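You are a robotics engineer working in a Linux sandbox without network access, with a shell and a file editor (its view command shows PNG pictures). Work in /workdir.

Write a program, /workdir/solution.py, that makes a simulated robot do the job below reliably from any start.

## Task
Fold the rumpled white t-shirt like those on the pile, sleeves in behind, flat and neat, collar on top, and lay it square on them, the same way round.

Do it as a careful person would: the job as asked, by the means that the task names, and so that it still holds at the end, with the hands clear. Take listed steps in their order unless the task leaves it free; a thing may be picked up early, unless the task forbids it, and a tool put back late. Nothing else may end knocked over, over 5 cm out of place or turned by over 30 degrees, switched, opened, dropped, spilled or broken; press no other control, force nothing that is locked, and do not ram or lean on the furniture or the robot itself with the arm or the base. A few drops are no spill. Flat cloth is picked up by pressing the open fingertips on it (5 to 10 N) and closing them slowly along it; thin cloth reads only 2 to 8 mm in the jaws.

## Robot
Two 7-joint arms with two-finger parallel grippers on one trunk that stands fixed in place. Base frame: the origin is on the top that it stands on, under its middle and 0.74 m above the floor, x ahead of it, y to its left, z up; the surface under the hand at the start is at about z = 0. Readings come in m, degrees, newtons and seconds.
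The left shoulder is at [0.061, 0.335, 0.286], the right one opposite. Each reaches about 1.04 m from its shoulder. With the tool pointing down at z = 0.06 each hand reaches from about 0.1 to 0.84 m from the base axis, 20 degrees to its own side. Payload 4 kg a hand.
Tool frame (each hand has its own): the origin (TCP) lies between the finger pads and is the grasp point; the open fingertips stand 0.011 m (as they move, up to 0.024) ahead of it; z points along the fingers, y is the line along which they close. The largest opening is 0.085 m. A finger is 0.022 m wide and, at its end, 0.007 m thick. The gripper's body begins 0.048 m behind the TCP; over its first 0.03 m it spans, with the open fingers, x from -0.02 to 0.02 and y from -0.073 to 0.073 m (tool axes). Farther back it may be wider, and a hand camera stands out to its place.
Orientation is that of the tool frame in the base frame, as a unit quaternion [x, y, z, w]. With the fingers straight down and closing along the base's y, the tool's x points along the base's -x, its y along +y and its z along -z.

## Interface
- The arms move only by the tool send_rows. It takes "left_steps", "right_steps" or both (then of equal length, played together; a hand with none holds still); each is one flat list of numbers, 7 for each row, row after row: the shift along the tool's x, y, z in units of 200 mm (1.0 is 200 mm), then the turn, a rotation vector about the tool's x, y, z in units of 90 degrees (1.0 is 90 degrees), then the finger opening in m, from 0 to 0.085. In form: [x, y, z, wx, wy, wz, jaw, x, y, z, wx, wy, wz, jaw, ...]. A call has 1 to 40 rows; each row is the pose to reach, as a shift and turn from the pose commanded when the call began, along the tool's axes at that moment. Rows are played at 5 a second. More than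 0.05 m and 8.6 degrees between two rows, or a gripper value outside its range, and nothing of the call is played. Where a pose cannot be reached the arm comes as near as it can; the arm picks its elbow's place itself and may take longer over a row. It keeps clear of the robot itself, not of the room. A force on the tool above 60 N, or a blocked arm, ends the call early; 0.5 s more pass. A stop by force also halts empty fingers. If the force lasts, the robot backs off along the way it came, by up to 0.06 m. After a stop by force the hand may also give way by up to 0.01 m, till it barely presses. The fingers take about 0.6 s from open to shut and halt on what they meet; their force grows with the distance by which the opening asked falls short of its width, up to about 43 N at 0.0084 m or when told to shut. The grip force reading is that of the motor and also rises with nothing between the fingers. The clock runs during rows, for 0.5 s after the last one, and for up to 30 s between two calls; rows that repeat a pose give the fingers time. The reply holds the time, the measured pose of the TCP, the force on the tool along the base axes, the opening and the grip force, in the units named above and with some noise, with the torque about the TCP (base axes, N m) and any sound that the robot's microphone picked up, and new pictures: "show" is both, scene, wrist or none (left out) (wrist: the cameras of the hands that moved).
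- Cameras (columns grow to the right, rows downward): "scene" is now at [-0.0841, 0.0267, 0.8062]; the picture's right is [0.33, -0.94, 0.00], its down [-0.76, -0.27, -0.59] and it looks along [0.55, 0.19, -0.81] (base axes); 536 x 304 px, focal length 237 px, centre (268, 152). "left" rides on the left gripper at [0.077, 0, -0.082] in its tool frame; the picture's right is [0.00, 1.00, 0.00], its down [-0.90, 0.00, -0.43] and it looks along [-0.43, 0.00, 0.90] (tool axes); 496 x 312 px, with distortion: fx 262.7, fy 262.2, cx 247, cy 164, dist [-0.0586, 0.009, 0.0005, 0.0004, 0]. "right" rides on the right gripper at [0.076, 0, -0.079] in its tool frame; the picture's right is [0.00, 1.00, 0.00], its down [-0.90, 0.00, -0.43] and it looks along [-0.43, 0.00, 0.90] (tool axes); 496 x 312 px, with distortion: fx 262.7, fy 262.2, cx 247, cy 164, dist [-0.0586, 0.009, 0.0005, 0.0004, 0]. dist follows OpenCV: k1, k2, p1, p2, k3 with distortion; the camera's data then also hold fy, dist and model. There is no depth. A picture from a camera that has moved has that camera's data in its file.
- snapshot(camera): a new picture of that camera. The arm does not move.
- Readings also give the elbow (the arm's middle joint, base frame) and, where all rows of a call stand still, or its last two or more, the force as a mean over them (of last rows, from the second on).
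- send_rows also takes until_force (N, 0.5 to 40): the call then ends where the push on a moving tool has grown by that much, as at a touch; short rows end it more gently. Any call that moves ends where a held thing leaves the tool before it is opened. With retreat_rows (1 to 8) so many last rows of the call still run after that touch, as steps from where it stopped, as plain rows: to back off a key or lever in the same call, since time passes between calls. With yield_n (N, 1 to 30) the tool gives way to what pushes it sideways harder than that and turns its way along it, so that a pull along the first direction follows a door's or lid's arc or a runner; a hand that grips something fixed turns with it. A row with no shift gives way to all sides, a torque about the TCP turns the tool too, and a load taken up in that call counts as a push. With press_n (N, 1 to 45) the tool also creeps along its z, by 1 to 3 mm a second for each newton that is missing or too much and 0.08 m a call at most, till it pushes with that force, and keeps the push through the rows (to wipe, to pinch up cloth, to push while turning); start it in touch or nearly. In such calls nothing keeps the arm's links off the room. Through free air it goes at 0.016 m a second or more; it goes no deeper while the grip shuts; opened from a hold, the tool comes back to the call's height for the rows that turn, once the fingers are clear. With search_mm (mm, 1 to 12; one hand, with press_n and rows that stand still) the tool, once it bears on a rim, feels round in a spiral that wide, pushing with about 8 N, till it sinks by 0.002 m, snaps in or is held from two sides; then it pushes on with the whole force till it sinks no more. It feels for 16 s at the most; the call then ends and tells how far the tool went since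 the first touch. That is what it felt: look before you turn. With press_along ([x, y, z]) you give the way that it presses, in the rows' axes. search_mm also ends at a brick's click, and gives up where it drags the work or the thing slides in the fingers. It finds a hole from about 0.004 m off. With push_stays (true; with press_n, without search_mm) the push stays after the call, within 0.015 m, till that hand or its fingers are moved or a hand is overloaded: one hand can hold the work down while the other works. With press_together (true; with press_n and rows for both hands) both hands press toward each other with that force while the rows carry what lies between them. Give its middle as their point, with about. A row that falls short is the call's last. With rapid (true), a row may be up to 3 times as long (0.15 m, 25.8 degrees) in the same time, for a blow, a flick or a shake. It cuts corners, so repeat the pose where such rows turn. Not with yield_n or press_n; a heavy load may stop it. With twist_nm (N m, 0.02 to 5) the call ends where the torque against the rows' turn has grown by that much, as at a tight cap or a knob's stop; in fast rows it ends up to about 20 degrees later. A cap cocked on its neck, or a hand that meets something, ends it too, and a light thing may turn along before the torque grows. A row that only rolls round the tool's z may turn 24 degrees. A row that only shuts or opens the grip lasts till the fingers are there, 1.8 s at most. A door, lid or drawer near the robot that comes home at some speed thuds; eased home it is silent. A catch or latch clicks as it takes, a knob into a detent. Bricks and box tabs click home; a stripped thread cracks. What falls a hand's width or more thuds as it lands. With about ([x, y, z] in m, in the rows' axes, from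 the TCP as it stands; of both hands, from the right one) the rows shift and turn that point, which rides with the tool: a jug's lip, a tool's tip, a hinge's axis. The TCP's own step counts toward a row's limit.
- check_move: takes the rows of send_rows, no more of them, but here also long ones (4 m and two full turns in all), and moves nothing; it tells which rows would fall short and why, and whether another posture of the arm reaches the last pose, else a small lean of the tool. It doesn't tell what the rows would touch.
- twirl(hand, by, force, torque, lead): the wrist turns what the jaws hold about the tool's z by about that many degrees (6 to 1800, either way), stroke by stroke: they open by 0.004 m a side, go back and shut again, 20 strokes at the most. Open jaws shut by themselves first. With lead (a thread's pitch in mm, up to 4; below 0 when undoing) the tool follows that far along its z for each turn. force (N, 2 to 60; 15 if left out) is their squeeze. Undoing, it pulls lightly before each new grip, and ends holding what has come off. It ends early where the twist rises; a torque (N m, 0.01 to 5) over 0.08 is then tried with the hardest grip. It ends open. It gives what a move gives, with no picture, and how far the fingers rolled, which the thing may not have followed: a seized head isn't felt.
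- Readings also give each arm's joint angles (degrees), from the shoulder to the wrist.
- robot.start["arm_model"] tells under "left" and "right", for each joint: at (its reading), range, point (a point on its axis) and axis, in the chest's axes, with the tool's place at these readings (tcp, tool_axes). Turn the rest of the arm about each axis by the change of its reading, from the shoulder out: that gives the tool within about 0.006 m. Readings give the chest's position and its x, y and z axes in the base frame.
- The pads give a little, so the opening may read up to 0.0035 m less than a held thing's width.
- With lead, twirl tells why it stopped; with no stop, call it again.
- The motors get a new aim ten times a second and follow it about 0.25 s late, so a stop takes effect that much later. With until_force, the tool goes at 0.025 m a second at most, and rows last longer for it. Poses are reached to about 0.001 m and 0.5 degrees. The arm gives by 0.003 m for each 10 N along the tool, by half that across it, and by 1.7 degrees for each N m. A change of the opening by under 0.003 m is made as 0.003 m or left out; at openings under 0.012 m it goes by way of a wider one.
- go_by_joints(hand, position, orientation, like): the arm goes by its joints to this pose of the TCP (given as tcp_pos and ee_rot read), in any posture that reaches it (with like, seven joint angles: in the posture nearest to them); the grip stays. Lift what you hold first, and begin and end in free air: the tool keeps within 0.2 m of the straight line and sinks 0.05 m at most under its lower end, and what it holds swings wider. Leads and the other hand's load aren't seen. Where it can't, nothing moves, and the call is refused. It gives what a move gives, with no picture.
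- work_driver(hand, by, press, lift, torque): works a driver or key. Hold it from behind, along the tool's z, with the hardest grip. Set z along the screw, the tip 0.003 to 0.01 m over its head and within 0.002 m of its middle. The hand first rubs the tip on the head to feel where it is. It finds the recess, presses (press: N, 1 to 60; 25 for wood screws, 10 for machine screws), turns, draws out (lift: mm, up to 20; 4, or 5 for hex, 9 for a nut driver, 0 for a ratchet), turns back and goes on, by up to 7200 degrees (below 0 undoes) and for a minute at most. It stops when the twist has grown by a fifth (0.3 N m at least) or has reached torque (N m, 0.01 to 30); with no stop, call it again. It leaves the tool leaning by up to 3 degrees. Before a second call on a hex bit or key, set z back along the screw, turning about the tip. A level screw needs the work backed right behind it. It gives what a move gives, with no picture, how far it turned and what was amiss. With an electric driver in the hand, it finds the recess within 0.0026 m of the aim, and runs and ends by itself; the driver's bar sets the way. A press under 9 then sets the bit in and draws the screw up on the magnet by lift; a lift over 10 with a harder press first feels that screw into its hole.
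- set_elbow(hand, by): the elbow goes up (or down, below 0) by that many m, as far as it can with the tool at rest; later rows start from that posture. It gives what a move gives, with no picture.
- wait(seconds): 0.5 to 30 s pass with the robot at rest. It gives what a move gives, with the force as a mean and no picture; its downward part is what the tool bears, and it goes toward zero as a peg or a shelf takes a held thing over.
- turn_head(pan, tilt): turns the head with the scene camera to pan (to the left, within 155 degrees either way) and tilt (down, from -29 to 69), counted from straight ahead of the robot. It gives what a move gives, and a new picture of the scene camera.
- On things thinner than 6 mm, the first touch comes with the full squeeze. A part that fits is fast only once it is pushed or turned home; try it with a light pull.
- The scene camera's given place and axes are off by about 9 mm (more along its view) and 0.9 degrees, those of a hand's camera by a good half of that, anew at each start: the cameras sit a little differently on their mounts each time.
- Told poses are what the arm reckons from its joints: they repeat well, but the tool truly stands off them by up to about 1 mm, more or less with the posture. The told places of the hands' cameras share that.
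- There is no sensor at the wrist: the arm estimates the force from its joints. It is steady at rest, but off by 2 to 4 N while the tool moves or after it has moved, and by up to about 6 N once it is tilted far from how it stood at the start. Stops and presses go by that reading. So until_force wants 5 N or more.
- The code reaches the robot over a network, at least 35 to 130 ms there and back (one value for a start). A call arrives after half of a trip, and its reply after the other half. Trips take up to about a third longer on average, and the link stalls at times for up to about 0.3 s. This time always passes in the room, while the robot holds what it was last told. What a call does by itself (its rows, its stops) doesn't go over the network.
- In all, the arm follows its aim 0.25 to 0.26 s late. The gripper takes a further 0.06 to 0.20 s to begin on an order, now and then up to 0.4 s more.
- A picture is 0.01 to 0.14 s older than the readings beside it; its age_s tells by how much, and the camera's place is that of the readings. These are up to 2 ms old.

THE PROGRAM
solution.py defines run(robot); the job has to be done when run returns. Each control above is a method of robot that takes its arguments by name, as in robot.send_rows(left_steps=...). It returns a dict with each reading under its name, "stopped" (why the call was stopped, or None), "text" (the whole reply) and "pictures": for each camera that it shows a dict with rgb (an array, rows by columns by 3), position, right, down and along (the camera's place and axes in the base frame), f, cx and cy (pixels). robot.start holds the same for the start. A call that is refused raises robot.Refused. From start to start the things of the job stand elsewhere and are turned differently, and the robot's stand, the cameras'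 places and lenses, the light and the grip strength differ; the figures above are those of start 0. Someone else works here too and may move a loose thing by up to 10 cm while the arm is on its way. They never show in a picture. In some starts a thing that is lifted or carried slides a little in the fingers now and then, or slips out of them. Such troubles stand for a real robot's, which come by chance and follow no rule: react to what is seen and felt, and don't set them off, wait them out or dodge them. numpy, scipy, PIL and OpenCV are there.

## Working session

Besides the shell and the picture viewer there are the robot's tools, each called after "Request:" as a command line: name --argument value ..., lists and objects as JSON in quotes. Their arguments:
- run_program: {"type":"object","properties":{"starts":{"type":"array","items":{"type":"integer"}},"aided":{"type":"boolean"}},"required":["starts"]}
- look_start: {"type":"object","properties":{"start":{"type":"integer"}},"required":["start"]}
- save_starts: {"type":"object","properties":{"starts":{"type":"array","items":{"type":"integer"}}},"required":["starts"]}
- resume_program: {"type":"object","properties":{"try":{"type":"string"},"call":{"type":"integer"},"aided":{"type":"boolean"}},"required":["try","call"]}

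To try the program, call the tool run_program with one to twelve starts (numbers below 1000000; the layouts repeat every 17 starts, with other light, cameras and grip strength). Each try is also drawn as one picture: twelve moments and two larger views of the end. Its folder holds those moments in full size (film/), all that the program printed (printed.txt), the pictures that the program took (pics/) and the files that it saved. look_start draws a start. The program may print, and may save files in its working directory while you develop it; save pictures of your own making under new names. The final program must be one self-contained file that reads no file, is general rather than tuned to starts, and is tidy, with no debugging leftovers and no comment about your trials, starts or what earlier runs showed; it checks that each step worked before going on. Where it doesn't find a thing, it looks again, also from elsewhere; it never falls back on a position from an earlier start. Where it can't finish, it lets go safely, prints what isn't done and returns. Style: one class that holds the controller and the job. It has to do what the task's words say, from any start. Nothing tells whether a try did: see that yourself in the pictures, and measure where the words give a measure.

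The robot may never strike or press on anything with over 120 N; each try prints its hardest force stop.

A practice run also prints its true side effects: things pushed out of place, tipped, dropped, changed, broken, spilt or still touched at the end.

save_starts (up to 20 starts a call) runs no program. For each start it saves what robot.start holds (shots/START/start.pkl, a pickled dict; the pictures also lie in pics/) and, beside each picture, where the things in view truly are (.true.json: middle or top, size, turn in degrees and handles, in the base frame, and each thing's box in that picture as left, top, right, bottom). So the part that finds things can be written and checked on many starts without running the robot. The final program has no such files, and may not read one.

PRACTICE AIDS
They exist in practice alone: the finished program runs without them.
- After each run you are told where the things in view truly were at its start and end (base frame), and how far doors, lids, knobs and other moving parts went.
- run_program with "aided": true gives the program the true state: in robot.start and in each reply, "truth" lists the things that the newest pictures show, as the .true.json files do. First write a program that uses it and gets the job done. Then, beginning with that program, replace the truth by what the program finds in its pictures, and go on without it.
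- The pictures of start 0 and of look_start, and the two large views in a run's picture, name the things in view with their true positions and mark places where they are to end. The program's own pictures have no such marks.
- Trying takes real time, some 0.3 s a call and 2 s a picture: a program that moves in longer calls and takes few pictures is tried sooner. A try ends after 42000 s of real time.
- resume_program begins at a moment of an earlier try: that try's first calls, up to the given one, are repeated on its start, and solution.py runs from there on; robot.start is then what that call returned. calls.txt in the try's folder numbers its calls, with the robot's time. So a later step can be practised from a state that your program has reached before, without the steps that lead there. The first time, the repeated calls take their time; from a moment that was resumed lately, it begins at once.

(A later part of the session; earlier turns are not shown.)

```bash
cd /workdir && ls && wc -l job.py dev.py solution.py && cat solution.py && cat dev.py && ls tools
```

```text
__pycache__
dev.py
job.py
lib.py
old_job1.py
old_job2.py
pics
runs
shots
solution.py
start0
tools
view
 1356 job.py
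  155 dev.py
    6 solution.py
 1517 total
import sys,os
sys.path.insert(0,'/workdir')
def run(robot):
    import dev
    k=int(os.getcwd().split('start')[-1]); i=[34,35,36,37,43,45,47,49,39,42,46,38].index(k)
    dev.main(robot,real_budget=4500,CARRY_HEM=i%2==0,SWEEP=0.03*((i//2)%2),PACKET_BITE=(0.022,0.034)[(i//4+i//2)%2])
import sys,os,time,pickle,inspect,traceback
from job import *
import job
def draw(j,view,fit=None,dist=None,pts=(),half=0.33,txt='',centre=None):
    im=(view.rgb*(0.35+0.65*view.seen[...,None])).astype('u1')
    if fit is not None:
        loc=(view.cells-fit.origin)/fit.way
        d=dist(loc,*fit.rest); im[np.abs(d)<0.0013]=(255,0,0)
    for h in pts: im[np.abs(view.cells-h)<0.005]=(0,0,255)
    c=((view.centre if centre is None else centre)-view.cells[0,0])/CELL; n=int(half/CELL)
    im=cv2.getRectSubPix(im,(2*n,2*n),(float(round(c.imag)),float(round(c.real))))[::-1,::-1].copy()
    cv2.putText(im,txt,(2,12),0,0.4,(255,255,0),1); return im
def c2(z): return f'({z.real:.3f},{z.imag:.3f})'
def deg(w): return int(round(np.degrees(np.angle(w))))
def callers(n=4):
    f=sys._getframe(1); out=[]
    while f and len(out)<n:
        if f.f_code.co_filename.endswith('job.py') and not f.f_code.co_name.startswith('<'): out.append(f.f_code.co_name)
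        f=f.f_back
    return out
class Logged:
    def __init__(s,r,dev): s.r,s.dev,s.start,s.Refused,s.n=r,dev,r.start,r.Refused,0
    def __getattr__(s,name):
        def f(**k):
            t=time.time(); s.n+=1
            try: n=getattr(s.r,name)(**k)
            except s.Refused as e: print('  REFUSED',name,e); raise
            if name=='check_move':
                if 'every row' not in n['text']: print('  CHECK',n['text'][:300])
                return n
            rows=max([len(v)//7 for a,v in k.items() if a.endswith('_steps')]+[0])
            l=f"[{s.n}] t={n['time_s']:.1f} real={time.time()-t:.0f} {name if name!='send_rows' else rows} {'<'.join(callers())}"+(f" STOP={n['stopped']}" if n['stopped'] else '')
            for h in HANDS:
                if h+'_steps' in k or k.get('hand')==h:
                    l+=f"\n     {h[0]} {np.round(n[h+'_tcp_pos'],3).tolist()} F{n[h+'_contact_force']} w{n[h+'_grip_width']} g{n[h+'_grip_force']} q{np.round(n[h+'_joint angles']).astype(int).tolist()}"
                    if 'like' in k and np.abs(np.array(k['like'])-n[h+'_joint angles']).max()>5: l+=f" UNLIKE {np.round(k['like']).astype(int).tolist()}"
            for x in n['text'].split('\n'):
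                if 'reach' in x or 'sound' in x.lower() or 'left the' in x: l+='\n   !! '+x
            print(l); s.last=n
            if s.dev.budget and n['time_s']>s.dev.budget or time.time()-s.dev.t0>s.dev.real_budget: raise TimeoutError
            return n
        return f
class Dev(ShirtFolder):
    dry=False; mock=False; fake=None; budget=None; real_budget=1e9; shape='D'; face=1; pic=0; save=True
    def __init__(s,robot):
        s.t0=time.time(); super().__init__(Logged(robot,s)); s.costs=[]
    def keep(s,tag,im):
        s.pic+=1
        if s.save: cv2.imwrite(f'v{s.pic:02d}_{tag}.png',im[...,::-1])
    def truth(s):
        for t in s.now.get('truth') or []:
            if 'white' in t['name']: print('   TRUE',{k:v for k,v in t.items() if k not in('name','box')})
    def find_table(s):
        super().find_table(); print('edges',[(deg(n),round(float(d),3),bool(w)) for n,d,w in s.edges])
    def refine_edges(s,*a):
        old=list(s.edges); super().refine_edges(*a)
        if any(abs(x[1]-y[1])>0.004 for x,y in zip(old,s.edges)): print('edges',[(deg(n),round(float(d),3),bool(w)) for n,d,w in s.edges])
    def pile_in_view(s,*a):
        b=super().pile_in_view(*a)
        print('pile',b and f'{c2(b.centre)} {deg(b.way)} {b.length:.3f}x{b.width:.3f} top {b.top:.3f} fill {b.fill:.2f}',[(t['centre'],t['yaw']) for t in s.now.get('truth') or [] if 'yaw' in t])
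        return b
    def look(s,*a):
        v=super().look(*a); print('LOOK',c2(v.centre),f'area {v.mask.sum()*CELL**2:.3f} cut {len(v.cut)}'); s.truth(); s.view=v
        if s.save and not s.dry: pickle.dump((v.cells[0,0],v.rgb.astype('u1'),np.packbits(v.mask),np.packbits(v.seen),np.packbits(v.ink),np.packbits(v.free)),open(f'look{s.robot.n:03d}.pkl','wb'))
        return v
    def flaws(s,v,sh):
        r=super().flaws(v,sh); t=f'flat m{sh.match:.2f} e{sh.miss*1e3:.1f} '+' '.join(f'{k[:3]}{x:.1f}' for k,x in r.items()); print(t,c2(sh.origin),deg(sh.way))
        if 'shape' not in r: s.keep('flat',draw(s,v,sh,s.pattern_distance,txt=t))
        return r
    def recognise(s,v):
        s.fit=f=super().recognise(v); print(f'crease m{f.match:.2f} e{f.miss*1e3:.1f}',np.round(f.rest,2)); return f
    def lay_face_down(s,v,pairs,wanted):
        f=s.fit; t=' '.join(p.name+('-up' if dot(p.front,p.inward)>0 else '-down') for p in pairs); print('pairs',t)
        s.keep('pair',draw(s,v,f,lambda at,a,d:s.creased_distance(at,np.exp(1j*a),d),[h for p in pairs for h in p.held],txt=f'm{f.match:.2f} '+t))
        s.pairs=pairs; r=super().lay_face_down(v,pairs,wanted); print('laid by',r,'drag',s.chosen.drag,'best folding place cost',s.folding_places[2].min().round(2)); return r
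    def refit(s,v,way,*g):
        f=super().refit(v,way,*g); t=f'sides {np.round(f.rest,3)} m{f.match:.2f} {deg(f.way/way)}'; print(t,c2(f.origin))
        s.keep('side',draw(s,v,f,lambda at,a,b:np.max([s.pattern_distance(at),at.imag-a,-at.imag-b],axis=0),txt=t)); return f
    def box_round(s,v,m):
        b=super().box_round(v,m); who=callers(1)[0]
        if who in('packet',):
            t=f'{b.length:.3f}x{b.width:.3f} fill {b.fill:.2f}'; print('box',t,c2(b.centre),deg(b.way))
            s.keep(who,draw(s,v,SimpleNamespace(origin=0,way=1,rest=[]),lambda at:box_distance(at,b),txt=t,centre=b.centre))
        return b
    def inspect(s):
        r=super().inspect(); print('INSPECT',np.round(r,3).tolist(),s.pile.length/2,s.pile.width/2); s.truth()
        if s.dry: return r
        s.shoot('top'); c=s.pile.centre; h=min(HANDS,key=lambda h:abs(place(s.pose_of(h))-c)); out=unit(c-BASE[h])
        for i,(off,z) in enumerate(((0,0.3),(0.2j,0.3),(-0.2j,0.3))):
            with s.recovering():
                if s.room(c+off*out,False)>-0.15: s.watch(c+off*out,z,[h]); s.shoot(f'side{i}')
        with s.recovering():
            e=pose(c-out*0.3,0.17,np.angle(out),out*np.radians(72),0.085); q=s.follow(h,s.posture(h,e),np.array([e,e]))[-1]
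            if s.strain(h,q,e)[0]<6: s.travel({h:q,OTHER[h]:s.parking(OTHER[h],q[None],c)[0]}); s.move({h:[s.pose_of(h)]},'wrist'); s.shoot('low')
            s.watch(c,0.42,[h])
        return r
    def shoot(s,tag):
        for h,p in s.now['pictures'].items(): s.keep('end_'+tag,np.asarray(p['rgb'])); pickle.dump((dict(p),vars(s.pile)),open(f'v{s.pic:02d}_end_{tag}.pkl','wb'))
    def top_view(s,cam,cells,*a,**k):
        v=super().top_view(cam,cells,*a,**k)
        if s.dry and s.fake and cam!='scene' and not {'find_pile','measure_pile','inspect','pile_in_view','check_walls'}&set(callers()):
            v.cloth,v.ink=s.fake(cells); v.rgb[v.cloth]=220
        return v
    def holds(s,h):
        return (s.jaw[h]==0) if s.dry else super().holds(h)
    def still_there(s,*a):
        r=super().still_there(*a)
        if not r: print('   not there!')
        return r or s.dry
    def audit(s,Q):
        n=max(len(q) for q in Q.values()); Q={h:Q[h] if h in Q else np.tile(s.joints(h),(n,1)) for h in HANDS}
        (a,A),(b,B)=(s.strain(h,Q[h]) for h in HANDS); c=s.clash(A[:,None],B[:,None])[:,0,0]
        if max(a.max(),b.max(),c.max())>1.5:
            print(f'   audit {callers(3)}: left {a.max():.1f}@{a.argmax()} right {b.max():.1f}@{b.argmax()} clash {c.max():.1f}@{c.argmax()} of {len(a)}')
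        s.costs.append(max(a.max(),b.max(),c.max()))
    def route(s,goals):
        moves=super().route(goals); keep=s.now; s.now=dict(keep)
        for h,q in moves:
            s.audit({h:np.linspace(s.joints(h),q,25)}); s.now[h+'_joint angles']=np.degrees(q)
        s.now=keep; return moves
    def move(s,ways,show=None):
        rows=s.rows_through(ways); s.audit({h:s.follow(h,s.joints(h),r) for h,r in rows.items()})
        if s.dry and not s.mock:
            ways={h:[changed(p,z=max(p[2],0.1)) for p in w] for h,w in ways.items()}
        super().move(ways,show)
    def handle(s,ch,*a,**k):
        who=callers(1)[0]; s.chosen=ch
        print('HANDLE',who,f'cost {ch.cost:.1f} total {ch.total:.1f}',{str(h):[c2(place(w[0])),int(np.degrees(abs(place(w[1][4:])))),c2(place(w[-3])),int(np.degrees(w[-1][3]-w[0][3])),int(np.degrees(abs(place(w[-3][4:]))))] for h,w in zip(ch.hands,ch.poses)})
        if who in('draw_out','open_up'): s.keep(who,draw(s,s.view,pts=place(ch.poses[:,0]),txt=f'{who} c{ch.cost:.1f}'))
        super().handle(ch,*a,**k); s.faked=(who,ch)
        if not s.dry: return
        ends=place(ch.poses[:,-3]); go=unit(np.mean(ends-place(ch.poses[:,-4])))
        ink=lambda l:(np.abs(l-0.27)<0.05)
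        if who=='draw_out':
            g=ends[0]+0.03*go; s.fake=lambda at:((lambda l:(l.real>0)&(l.real<0.48)&(np.abs(l.imag)<np.minimum(np.minimum(l.real,0.48-l.real)*0.9+0.015,0.07)))((at-(g-0.48*go))/go),at.real>9)
        elif who=='open_up':
            A,B=(0.29+0.22j,0.02-0.135j) if s.shape=='D' else (0.30+0.21j,0.30-0.21j)
            n=1j*unit(A-B); n=n if (n.real<0)==(s.shape=='D') else -n; off=dot(A-MIDDLE,n)+0.01
            w=go/n; o=ends.mean()-w*(A+B)/2
            s.fake=lambda at:(s.creased_distance((at-o)/w,n,off)<0,ink((at-o)/w-(0.03 if s.shape=='D' else -0.04))&(s.face>0))
        elif who=='lay_face_down':
            sh=any(p.name=='shoulders' and abs(p.held.mean()-place(ch.poses[:,0]).mean())<0.01 for p in s.pairs)
            w=go if sh else -go; o=ends.mean()-w*(0.389-BITE if sh else BITE); s.lim={1:1,-1:1}; s.span=[-1,1]; s.o,s.w=o,w
            s.fake=lambda at:((lambda l:(s.pattern_distance(l)<0)&(l.imag<s.lim[1])&(-l.imag<s.lim[-1])&(l.real>s.span[0])&(l.real<s.span[1]))((at-o)/w),at.real>9)
        elif who=='fold':
            d=go/s.w
            if abs(d.imag)>0.7: s.lim[-int(np.sign(d.imag))]=0.093
            else: s.span=[0.205,1] if d.real>0 else [-1,0.215]
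def main(robot,cls=Dev,**kw):
    sys.stdout=open('log.txt','w',buffering=1); print(kw)
    d=cls(robot); d.__dict__.update(kw)
    try: d.run(); print('END')
    except TimeoutError: print('BUDGET')
    except Exception: print(traceback.format_exc())
    return d
__pycache__
a1.py
a2.py
big.py
col.py
col2.py
col3.py
col4.py
col5.py
cover.py
e.py
edges.pkl
ik.py
kin.py
layouts.pkl
ld.py
looks.py
mklay.py
mock.py
mont.py
rp.py
sheet.py
summ.py
sv.py
t1.py
t_fit.py
t_flat.py
t_pile.py
t_table.py
times.py
top.py
top2.py
why.py
```

```bash
cd /workdir && sed -n 1,420p job.py
```

```text
"""Spreads out a rumpled t-shirt, folds it and lays it on the pile of folded ones.

Places on the table are complex numbers x + iy in the base frame, directions are
complex numbers of length 1. A hand's pose is [x, y, z, yaw, lean x, lean y, jaw]:
the tool points down with its x at azimuth yaw, then its fingers tip along lean.
On the shirt, the real part runs from the hem to the collar, the imaginary part across.
"""
from contextlib import contextmanager
from itertools import product
from types import SimpleNamespace

import cv2
import numpy as np
from scipy import ndimage, optimize
from scipy.sparse.csgraph import dijkstra
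from scipy.spatial.transform import Rotation

HANDS = ("left", "right")
OTHER = {"left": "right", "right": "left"}
BASE = {"left": 0.06 + 0.33j, "right": 0.06 - 0.33j}
SHOULDER_Z, UPPER_ARM, FOREARM, HAND = 0.286, 0.421, 0.314, 0.31
# Balls that stand for an arm: place between shoulder (0), elbow, wrist and TCP (3), shift along the tool's x, radius.
BALLS = np.array([[0.25, 0, 0.06], [0.5, 0, 0.052], [0.75, 0, 0.05], [1, 0, 0.06], [1.25, 0, 0.055], [1.5, 0, 0.048],
                  [1.75, 0, 0.045], [2, 0, 0.055], [2.25, 0, 0.045], [2.47, 0.02, 0.052], [2.68, 0.075, 0.033],
                  [2.8, 0, 0.048], [3, 0, 0.022]], "f4")
RADII = BALLS[:, 2]
STAND = np.array([[0.015, 0, 0.09, 0.045], [-0.05, 0, 0.14, 0.07], [-0.12, 0, 0.14, 0.06], [-0.1, 0, 0.8, 0.1]]
                 + [[-0.15, 0, z, 0.05] for z in np.arange(0.24, 0.75, 0.08)]
                 + [[b.real, b.imag, z, r] for b in BASE.values()
                    for z, r in ((0.04, 0.05), (0.12, 0.05), (0.2, 0.055), (0.286, 0.075))], "f4")
EASY_RANGE = np.radians([[-150, -15, -130, 38, -150, -103, -150], [150, 100, 130, 133, 150, 103, 150]])
RANGE_SCALE = np.radians([8, 12, 12, 4.5, 8, 4.5, 8])
LOW_LEANS = np.radians([0, 10, -10, 21, -21, 32, -32])      # along the closing line, near the table
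HIGH_LEANS = np.radians([0, 16, 32, 46, 60, -14, -28])      # away from the arm's base, in the air
FINGER = 0.024          # how far the shut fingertips stand ahead of the TCP
BITE = 0.032            # how far from the cloth's edge the inner finger lands
SIDE_BITE = 0.028
SWEEP = 0.03            # how far the opened fingers brush on over an edge that they have laid down
HOVER = 0.125
EASY_SPOT = 0.42 + 0j   # where both hands reach well
FEASIBLE = 12.0         # highest cost of a movement that is still tried

HALF_PATTERN = np.array([0.157j, 0.255 + 0.157j, 0.24 + 0.185j, 0.305 + 0.245j,
                         0.387 + 0.128j, 0.425 + 0.058j, 0.41 + 0.025j])
PATTERN = np.concatenate([HALF_PATTERN, HALF_PATTERN[::-1].conj()])
HALF_WIDTH, LENGTH, MIDDLE = 0.157, 0.425, 0.22
# Corners to hold the shirt by: where one lies, the way into the cloth there and how far the shirt then hangs down.
HOLDS = {"shoulders": (0.389 + 0.125j, -1, 0.389 - BITE), "hem": (0.135j, 1, LENGTH - BITE)}
CELL = 0.0025
WHITE = -0.42 - 0.07j   # the tint of white cloth against that of the table


def unit(v):
    return v / np.maximum(np.abs(v), 1e-9)


def dot(a, b):
    return (a * np.conj(b)).real


def vector(at, z):
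    return np.stack(np.broadcast_arrays(np.real(at), np.imag(at), z), -1)


def place(v):
    return v[..., 0] + 1j * v[..., 1]


def pose(at, z, yaw, lean=0j, jaw=0.0):
    return np.stack(np.broadcast_arrays(np.real(at), np.imag(at), z, yaw, np.real(lean), np.imag(lean), jaw), -1)


def changed(p, shift=0j, z=None, jaw=None):
    return pose(place(p) + shift, p[2] if z is None else z, p[3], place(p[4:]), p[6] if jaw is None else jaw)


def tool_axes(p):
    """The tool's x and z axes at a pose."""
    lean, flat = place(p[..., 4:]), np.exp(1j * p[..., 3])
    angle, way = np.abs(lean), unit(lean)
    along = dot(flat, way)
    return (vector(flat + along * way * (np.cos(angle) - 1), along * np.sin(angle)),
            vector(way * np.sin(angle), -np.cos(angle)))


def rotation(p):
    x, z = tool_axes(p)
    return Rotation.from_matrix(np.stack([x, np.cross(z, x), z], -1))


def between(keys, parts):
    """Cuts each stretch between key poses into equal parts."""
    steps = keys[..., :-1, None, :] + np.arange(parts)[:, None] / parts * np.diff(keys, axis=-2)[..., None, :]
    return np.concatenate([steps.reshape(*keys.shape[:-2], -1, keys.shape[-1]), keys[..., -1:, :]], -2)


def combinations(*choices):
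    """Every combination of the choices, as one flat array for each."""
    return [part.ravel() for part in np.meshgrid(*choices)]


def over(value, limit, scale):
    """A cost that grows with the square of what goes beyond a limit."""
    return (np.maximum(value - limit, 0) / scale) ** 2


def box_distance(at, box):
    local = (at - box.centre) / box.way
    a, b = np.abs(local.real) - box.length / 2, np.abs(local.imag) - box.width / 2
    return np.hypot(np.maximum(a, 0), np.maximum(b, 0)) + np.minimum(np.maximum(a, b), 0)


def grid(centre, half, cell=CELL):
    steps = np.arange(-half, half, cell)
    return centre + steps[:, None] + 1j * steps


def sample(image, cells, at, order=1):
    """The values of a top view at any places."""
    index = (np.asarray(at) - cells[0, 0]) / (cells[1, 0] - cells[0, 0]).real
    values = ndimage.map_coordinates(image.astype("f4", copy=False), [index.real.ravel(), index.imag.ravel()],
                                     order=order, mode="nearest")
    return values.reshape(index.shape)


def grown(mask, cells):
    disc = cv2.getStructuringElement(cv2.MORPH_ELLIPSE, (2 * abs(cells) + 1,) * 2)
    return (cv2.dilate if cells > 0 else cv2.erode)(mask.astype("u1"), disc) > 0


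def border(mask):
    """Row and column of each cell round a blob, in their order."""
    contours = cv2.findContours(mask.astype("u1"), cv2.RETR_EXTERNAL, cv2.CHAIN_APPROX_NONE)[0]
    return tuple(max(contours, key=len)[:, 0, ::-1].T)


class Mishap(Exception):
    """A step did not work; the shirt has to be looked at again."""


class Misshapen(Exception):
    """The shirt has lost its shape and has to be spread out anew."""


class Stuck(Exception):
    """The job cannot go on."""


class ShirtFolder:
    def __init__(self, robot):
        self.robot, self.now = robot, robot.start
        self.jaw, self.trail = {hand: 0.085 for hand in HANDS}, {}
        self.edges, self.pile, self.view, self.last_seen = [], None, None, None
        self.random, self.doubt = np.random.default_rng(0), 0.0
        self.senses = {hand: np.sign(self.chain(hand, np.zeros(7))[1].sum(-1)) for hand in HANDS}
        self.pattern_cells = grid(MIDDLE, 0.6)
        inside = np.zeros(self.pattern_cells.shape, "u1")
        corners = (PATTERN - self.pattern_cells[0, 0]) / CELL
        cv2.fillPoly(inside, [np.round(16 * np.c_[corners.imag, corners.real]).astype("i4")], 1, shift=4)
        self.pattern_field = (CELL * (ndimage.distance_transform_edt(1 - inside)
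                                      - ndimage.distance_transform_edt(inside) + inside)).astype("f4")
        self.creases = self.list_creases()
        self.folding_places = None

    # ---------------------------------------------------------------- the arms

    def joints(self, hand):
        return np.radians(self.now[hand + "_joint angles"])

    def pose_of(self, hand, yaw_near=0.0):
        at = np.array(self.now[hand + "_tcp_pos"])
        axes = Rotation.from_quat(self.now[hand + "_ee_rot"]).as_matrix()
        lean = unit(place(axes[:, 2])) * np.arccos(np.clip(-axes[2, 2], -1, 1))
        flat = place(Rotation.from_rotvec([-lean.imag, lean.real, 0]).apply(axes[:, 0]))
        return pose(place(at), at[2], yaw_near + np.angle(flat * np.exp(-1j * yaw_near)), lean, self.jaw[hand])

    def chain(self, hand, q):
        """Points of the joints and the TCP, axes of the joints and the tool's axes at joint angles q."""
        model = self.robot.start["arm_model"][hand]
        known = np.array(model["point"] + [model["tcp"]]) + self.robot.start["chest position"]
        turn, points, axes = np.eye(3), [np.broadcast_to(known[0], (*q.shape[:-1], 3))], []
        for axis, link, angle in zip(np.array(model["axis"]), np.diff(known, axis=0),
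                                     np.moveaxis(q - np.radians(model["at"]), -1, 0)[..., None, None]):
            cross = np.cross(np.eye(3), axis)
            turn = turn @ (np.eye(3) + np.sin(angle) * cross + (1 - np.cos(angle)) * (cross @ cross))
            axes.append(turn @ axis)
            points.append(points[-1] + turn @ link)
        return np.stack(points, -2), np.stack(axes, -2), turn @ np.transpose(model["tool_axes"])

    def posture(self, hand, p):
        """The joint angles for poses, with the elbow straight up."""
        x, z = tool_axes(p)
        wrist = p[..., :3] - HAND * z
        out, height = place(wrist) - BASE[hand], wrist[..., 2] - SHOULDER_Z
        span = np.clip(np.hypot(np.abs(out), height), 0.12, UPPER_ARM + FOREARM - 1e-4)
        shoulder = np.arctan2(np.abs(out), height) - np.arccos(
            (UPPER_ARM ** 2 + span ** 2 - FOREARM ** 2) / (2 * UPPER_ARM * span))
        elbow = np.arccos((span ** 2 - UPPER_ARM ** 2 - FOREARM ** 2) / (2 * UPPER_ARM * FOREARM))

        def on_forearm(v):
            level = place(v) / unit(out)
            upright = (v[..., 2] + 1j * level.real) * np.exp(-1j * (shoulder + elbow))
            return upright.imag + 1j * level.imag, upright.real

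        (x_across, x_along), (z_across, z_along) = on_forearm(x), on_forearm(z)
        roll = np.angle(z_across ** 2) / 2
        bend = np.arctan2(dot(z_across, np.exp(1j * roll)), z_along)
        x_across, rough = x_across * np.exp(-1j * roll), np.angle(out) - p[..., 3]
        spin = x_along * np.sin(bend) - x_across.real * np.cos(bend) - 1j * x_across.imag
        spin = rough + np.angle(spin * np.exp(-1j * rough))
        return np.stack([np.angle(out), shoulder, 0 * roll, elbow, roll, bend, spin], -1) * self.senses[hand]

    def follow(self, hand, q, poses):
        """The joint angles that an arm goes through along poses: it moves its joints as little as it can."""
        x, z = tool_axes(poses)
        goals, passed = np.stack([x, np.cross(z, x), z], -1), []
        for i in range(poses.shape[-2]):
            points, axes, tool = self.chain(hand, q)
            effect = np.concatenate([np.cross(axes, points[..., 7:, :] - points[..., :7, :]), axes], -1)
            miss = np.concatenate([poses[..., i, :3] - points[..., 7, :],
                                   np.cross(tool, goals[..., i, :, :], axis=-2).sum(-1) / 2], -1)
            step = effect @ np.linalg.solve(effect.swapaxes(-1, -2) @ effect + 1e-4 * np.eye(6), miss[..., None])
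            q = q + np.clip(step[..., 0], -0.6, 0.6)
            passed.append(q)
        return np.stack(passed, -2)

    def strain(self, hand, q, p=None):
        """The cost of postures of one arm that are to reach poses p, and the balls that stand for the arm."""
        points, _, tool = self.chain(hand, q)
        shares = np.array([np.interp(BALLS[:, 0], range(4), one) for one in np.eye(4)]).T
        body = (shares @ points[..., 1::2, :] + BALLS[:, 1:2] * tool[..., None, :, 0]).astype("f4")
        gap = (self.distances(body[..., 5:, :], STAND[:, :3]) - RADII[5:, None] - STAND[:, 3]).min((-1, -2))
        cost = over(0.03, gap, 0.012) + over(0.05, points[..., 7, 0], 0.05) + over(q, EASY_RANGE[1], RANGE_SCALE).sum(-1)
        cost += over(EASY_RANGE[0], q, RANGE_SCALE * [1, 1, 1, 2.2, 1, 1, 1]).sum(-1)
        if p is not None:
            cost += over(np.linalg.norm(points[..., 7, :] - p[..., :3], axis=-1), 0.025, 0.005)
        return cost + over(0.065, self.wall_gap(body), 0.0115), body

    def wall_gap(self, body):
        """How far the balls of an arm are from the walls, and from shelves that may hang there above the head."""
        gaps = [np.ones(body.shape[:-1])]
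        for normal, distance, is_wall in self.edges:
            if is_wall:
                away = distance - dot(place(body), normal)
                gaps += [away, np.hypot(np.maximum(away - 0.2, 0), np.maximum(0.77 - body[..., 2], 0)) + 0.025]
        return (np.min(gaps, axis=0) - RADII).min(-1)

    @staticmethod
    def distances(a, b):
        squares = (a * a).sum(-1)[..., None] + (b * b).sum(-1)[..., None, :] - 2 * a @ b.swapaxes(-1, -2)
        return np.sqrt(np.maximum(squares, 0))

    def clash(self, one, other):
        """The cost of each posture of one arm together with each posture of the other."""
        flat = [body.reshape(*body.shape[:-3], -1, 3) for body in (one, other)]
        gaps = self.distances(*flat) - np.tile(RADII, other.shape[-3])
        gaps = gaps.reshape(*gaps.shape[:-2], one.shape[-3], len(RADII), -1) - RADII[:, None]
        gaps = gaps.min(-2)
        return over(0.04, gaps.reshape(*gaps.shape[:-1], -1, len(RADII)).min(-1), 0.013)

    # ------------------------------------------------------------------ moving

    def rows_through(self, ways, step=0.044, turn=7.5):
        """Cuts the ways through key poses into rows, as many for each hand."""
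        keys = np.array([[self.pose_of(hand, way[0][3]), *way] for hand, way in ways.items()])
        rows = []
        for a, b in zip(keys.swapaxes(0, 1)[:-1], keys.swapaxes(0, 1)[1:]):
            change = b - a
            angle = np.degrees(np.linalg.norm(change[:, 3:6], axis=1) + 0.3 * np.abs(change[:, 3]) * np.minimum(
                np.linalg.norm(change[:, 4:6], axis=1), 0.5))
            count = int(np.ceil(max(1, np.linalg.norm(change[:, :3], axis=1).max() / step, angle.max() / turn)))
            rows += [a + change * (i + 1) / count for i in range(count)]
        return dict(zip(ways, np.array(rows).swapaxes(0, 1)))

    def steps_for(self, rows):
        steps = {}
        for hand, poses in rows.items():
            start = self.pose_of(hand)
            back = rotation(start).inv()
            turns = np.r_[[np.zeros(3)], (back * rotation(poses)).as_rotvec()]
            for before, turn in zip(turns, turns[1:]):
                if np.linalg.norm(turn - before) > np.pi:
                    turn *= 1 - 2 * np.pi / np.linalg.norm(turn)
            steps[hand + "_steps"] = np.c_[back.apply(poses[:, :3] - start[:3]) / 0.2, turns[1:] / (np.pi / 2),
                                           poses[:, 6]].round(5).ravel().tolist()
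        return steps

    def in_reach(self, ways):
        """Asks the robot whether the hands can go through their key poses."""
        steps = self.steps_for(self.rows_through(ways, 0.08, 20))
        try:
            return "fall short" not in self.robot.check_move(**steps)["text"]
        except self.robot.Refused:
            return True

    def rows_at_once(self, hand, poses):
        """How many rows an arm may play in one call: few near a wall, where the drift of its elbow has to be watched."""
        q = self.joints(hand)
        body = self.strain(hand, np.r_[[q], self.follow(hand, q, poses)])[1]
        gaps, moved = self.wall_gap(body), np.cumsum(np.linalg.norm(np.diff(body, axis=0), axis=-1).max(1))
        near = gaps[1:] - np.clip(0.08 * (moved - 0.1), 0, 0.04) < min(0.02, gaps[0] - 0.002)
        turned = (rotation(self.pose_of(hand)).inv() * rotation(poses)).magnitude() > 2.9
        return min(40, int(np.argmax(np.append(near | turned, True))))

    def move(self, ways, show=None):
        """Takes the hands through their key poses together."""
        rows = self.rows_through(ways)
        while True:
            count = min(self.rows_at_once(hand, poses) for hand, poses in rows.items())
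            if not count:
                raise Mishap("an arm would come too near a wall")
            last = all(count == len(poses) for poses in rows.values())
            part = {hand: poses[:count] for hand, poses in rows.items()}
            try:
                self.now = self.robot.send_rows(**self.steps_for(part), **({"show": show} if show and last else {}))
            except self.robot.Refused as refusal:
                raise Mishap(f"a move was refused: {refusal}")
            astray = max(np.linalg.norm(self.pose_of(hand)[:3] - poses[-1, :3]) for hand, poses in part.items())
            if self.now["stopped"] or astray > 0.012:
                for hand in part:
                    width = self.now[hand + "_grip_width"]
                    self.jaw[hand] = width if width > 0.02 else 0.0
                raise Mishap(f"a move ended early: {self.now['stopped'] or 'out of reach'}")
            self.jaw.update({hand: poses[-1, 6] for hand, poses in part.items()})
            if last:
                return
            rows = {hand: poses[count:] for hand, poses in rows.items()}

    def rests(self, hand, step):
        """Postures with the hand up in the air, all round an arm's base."""
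        out = np.exp(1j * np.radians(np.arange(-105, 106, step)))[:, None]
        poses = pose(BASE[hand] + out * np.array([0.29, 0.36, 0.5]), np.array([0.18, 0.3, 0.3]), np.angle(out))
        return self.posture(hand, poses.reshape(-1, 7))

    def route(self, goals):
        """The moves, of one arm at a time and straight in its joints, that lead clear to the goal postures."""
        stops, costs, bodies, share = {}, {}, {}, np.linspace(0, 1, 11)[:, None]
        for hand in HANDS:
            q = stops[hand] = np.array([self.joints(hand), goals.get(hand, self.joints(hand)), *self.rests(hand, 30)])
            change = q[None, :, None] - q[:, None, None]
            cost, bodies[hand] = self.strain(hand, q[:, None, None] + share * change)
            tcp = bodies[hand][..., -1, :]
            ends = tcp[:, :, [0, -1]]
            cost += over(np.linalg.norm(tcp - np.c_[1 - share, share] @ ends, axis=-1), 0.15, 0.02)
            cost += over(np.maximum(ends[..., 2].min(-1, keepdims=True) - 0.035, HOVER - 0.02), tcp[..., 2], 0.006)
            costs[hand] = cost + 0.05 + np.abs(change).max(-1) / 8 + self.doubt * self.random.random(cost.shape) ** 4
        n = len(q)
        graph, each = np.zeros((n, n, n, n)), np.arange(n)
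        for hand, edges in zip(HANDS, (graph, graph.transpose(1, 0, 3, 2))):
            clash = self.clash(bodies[hand], bodies[OTHER[hand]][each, each, 0])
            weights = (costs[hand][..., None] + clash).sum(2)
            weights[clash.max(2) > np.maximum(clash[:, :, [0, -1]].max(2) + 1, 7)] = 0
            weights[np.abs(stops[hand] - stops[hand][:, None]).max(-1) < 0.03] = 1e-3
            edges[:, each, :, each] = weights.transpose(2, 0, 1)
        after = dijkstra(graph.reshape(n * n, -1).T, indices=n + 1, return_predecessors=True)[1]
        node, moves = 0, []
        while node != n + 1:
            if after[node] < 0:
                raise Mishap("the arms have no clear way there")
            moves += [(hand, stops[hand][b]) for hand, a, b in zip(HANDS, divmod(node, n), divmod(after[node], n))
                      if np.abs(stops[hand][b] - stops[hand][a]).max() >= 0.03]
            node = after[node]
        return moves

    def travel(self, goals):
        """Takes empty hands through the air to postures."""
        low = {hand: [changed(self.pose_of(hand), z=HOVER)] for hand in HANDS if self.pose_of(hand)[2] < HOVER - 0.02}
        if low:
            self.move(low)
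        for hand, q in self.route(goals):
            points, _, tool = self.chain(hand, q)
            try:
                self.now = self.robot.go_by_joints(hand=hand, position=points[7].tolist(), like=np.degrees(q).tolist(),
                                                   orientation=Rotation.from_matrix(tool).as_quat().tolist())
            except self.robot.Refused as refusal:
                raise Mishap(f"the {hand} hand cannot get there: {refusal}")
            if self.now["stopped"]:
                raise Mishap(f"the {hand} hand was held up: {self.now['stopped']}")

    def parking(self, hand, other_postures, target):
        """A posture that keeps an arm out of the other's way and off a place, and its cost."""
        q = np.array([self.joints(hand), *self.rests(hand, 10)])
        cost, body = self.strain(hand, q)
        cost += self.clash(body, self.strain(OTHER[hand], other_postures)[1]).max(1) * 3
        cost += over(0.34, np.abs(place(body[:, 7:]) - target).min(1), 0.1) + over(0.2, body[:, -1, 2], 0.05)
        cost += np.abs(q - q[0])[:, :4].max(1) + over(0, body[:, -1, 0], 0.1)
        return q[cost.argmin()], cost.min()

    # ---------------------------------------------------------------- planning

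    def room(self, at, with_pile=True):
        """How far a place on the table is from its edges and from what stands on it."""
        gaps = [distance - dot(at, normal) for normal, distance, _ in self.edges]
        gaps += [np.abs(at - base) - 0.05 for base in BASE.values()]
        gaps += [np.abs(at) - 0.045, np.abs(at - np.clip(np.real(at), -0.16, 0)) - 0.03]
        if self.pile and with_pile:
            gaps.append(box_distance(at, self.pile))
        return np.min(gaps, axis=0)

    def easiest_poses(self, at, z, across, hands):
        """Which way round and how leaning the tools stand best at the key poses; also the cost of that."""
        costs, bodies, poses, n = [], [], [], len(LOW_LEANS)
        for i, hand in enumerate(hands):
            here, height = at[:, i, :, None, None], z[:, i, :, None, None]
            out = unit(here - BASE[hand])
            yaw = np.unwrap(np.angle(across[:, i]))[..., None, None] + np.array([[np.pi / 2], [-np.pi / 2]])
            twist = yaw - np.angle(out)
            yaw = yaw - 2 * np.pi * np.round((twist.max(1) + twist.min(1))[:, None] / (4 * np.pi))
            lean = np.where(height < 0.16, np.exp(1j * yaw) * LOW_LEANS, out * HIGH_LEANS)
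            options = pose(here, height, yaw, lean).reshape(*at.shape[::2], 2 * n, 7)
            cost, body = self.strain(hand, self.posture(hand, options), options)
            costs.append(cost + self.awkwardness(options) + 0.02 * np.repeat(yaw - np.angle(out), n, 2)[..., 0] ** 2)
            bodies.append(body)
            poses.append(options.reshape(*at.shape[::2], 2, n, 7))
        count, keys = costs[0].shape[:2]
        if len(hands) == 1:
            total = costs[0].reshape(count, keys, 2, n)
        else:
            total = costs[0][..., None] + costs[1][..., None, :] + self.clash(*bodies)
            total = total.reshape(count, keys, 2, n, 2, n).swapaxes(3, 4).reshape(count, keys, 4, n * n)
```

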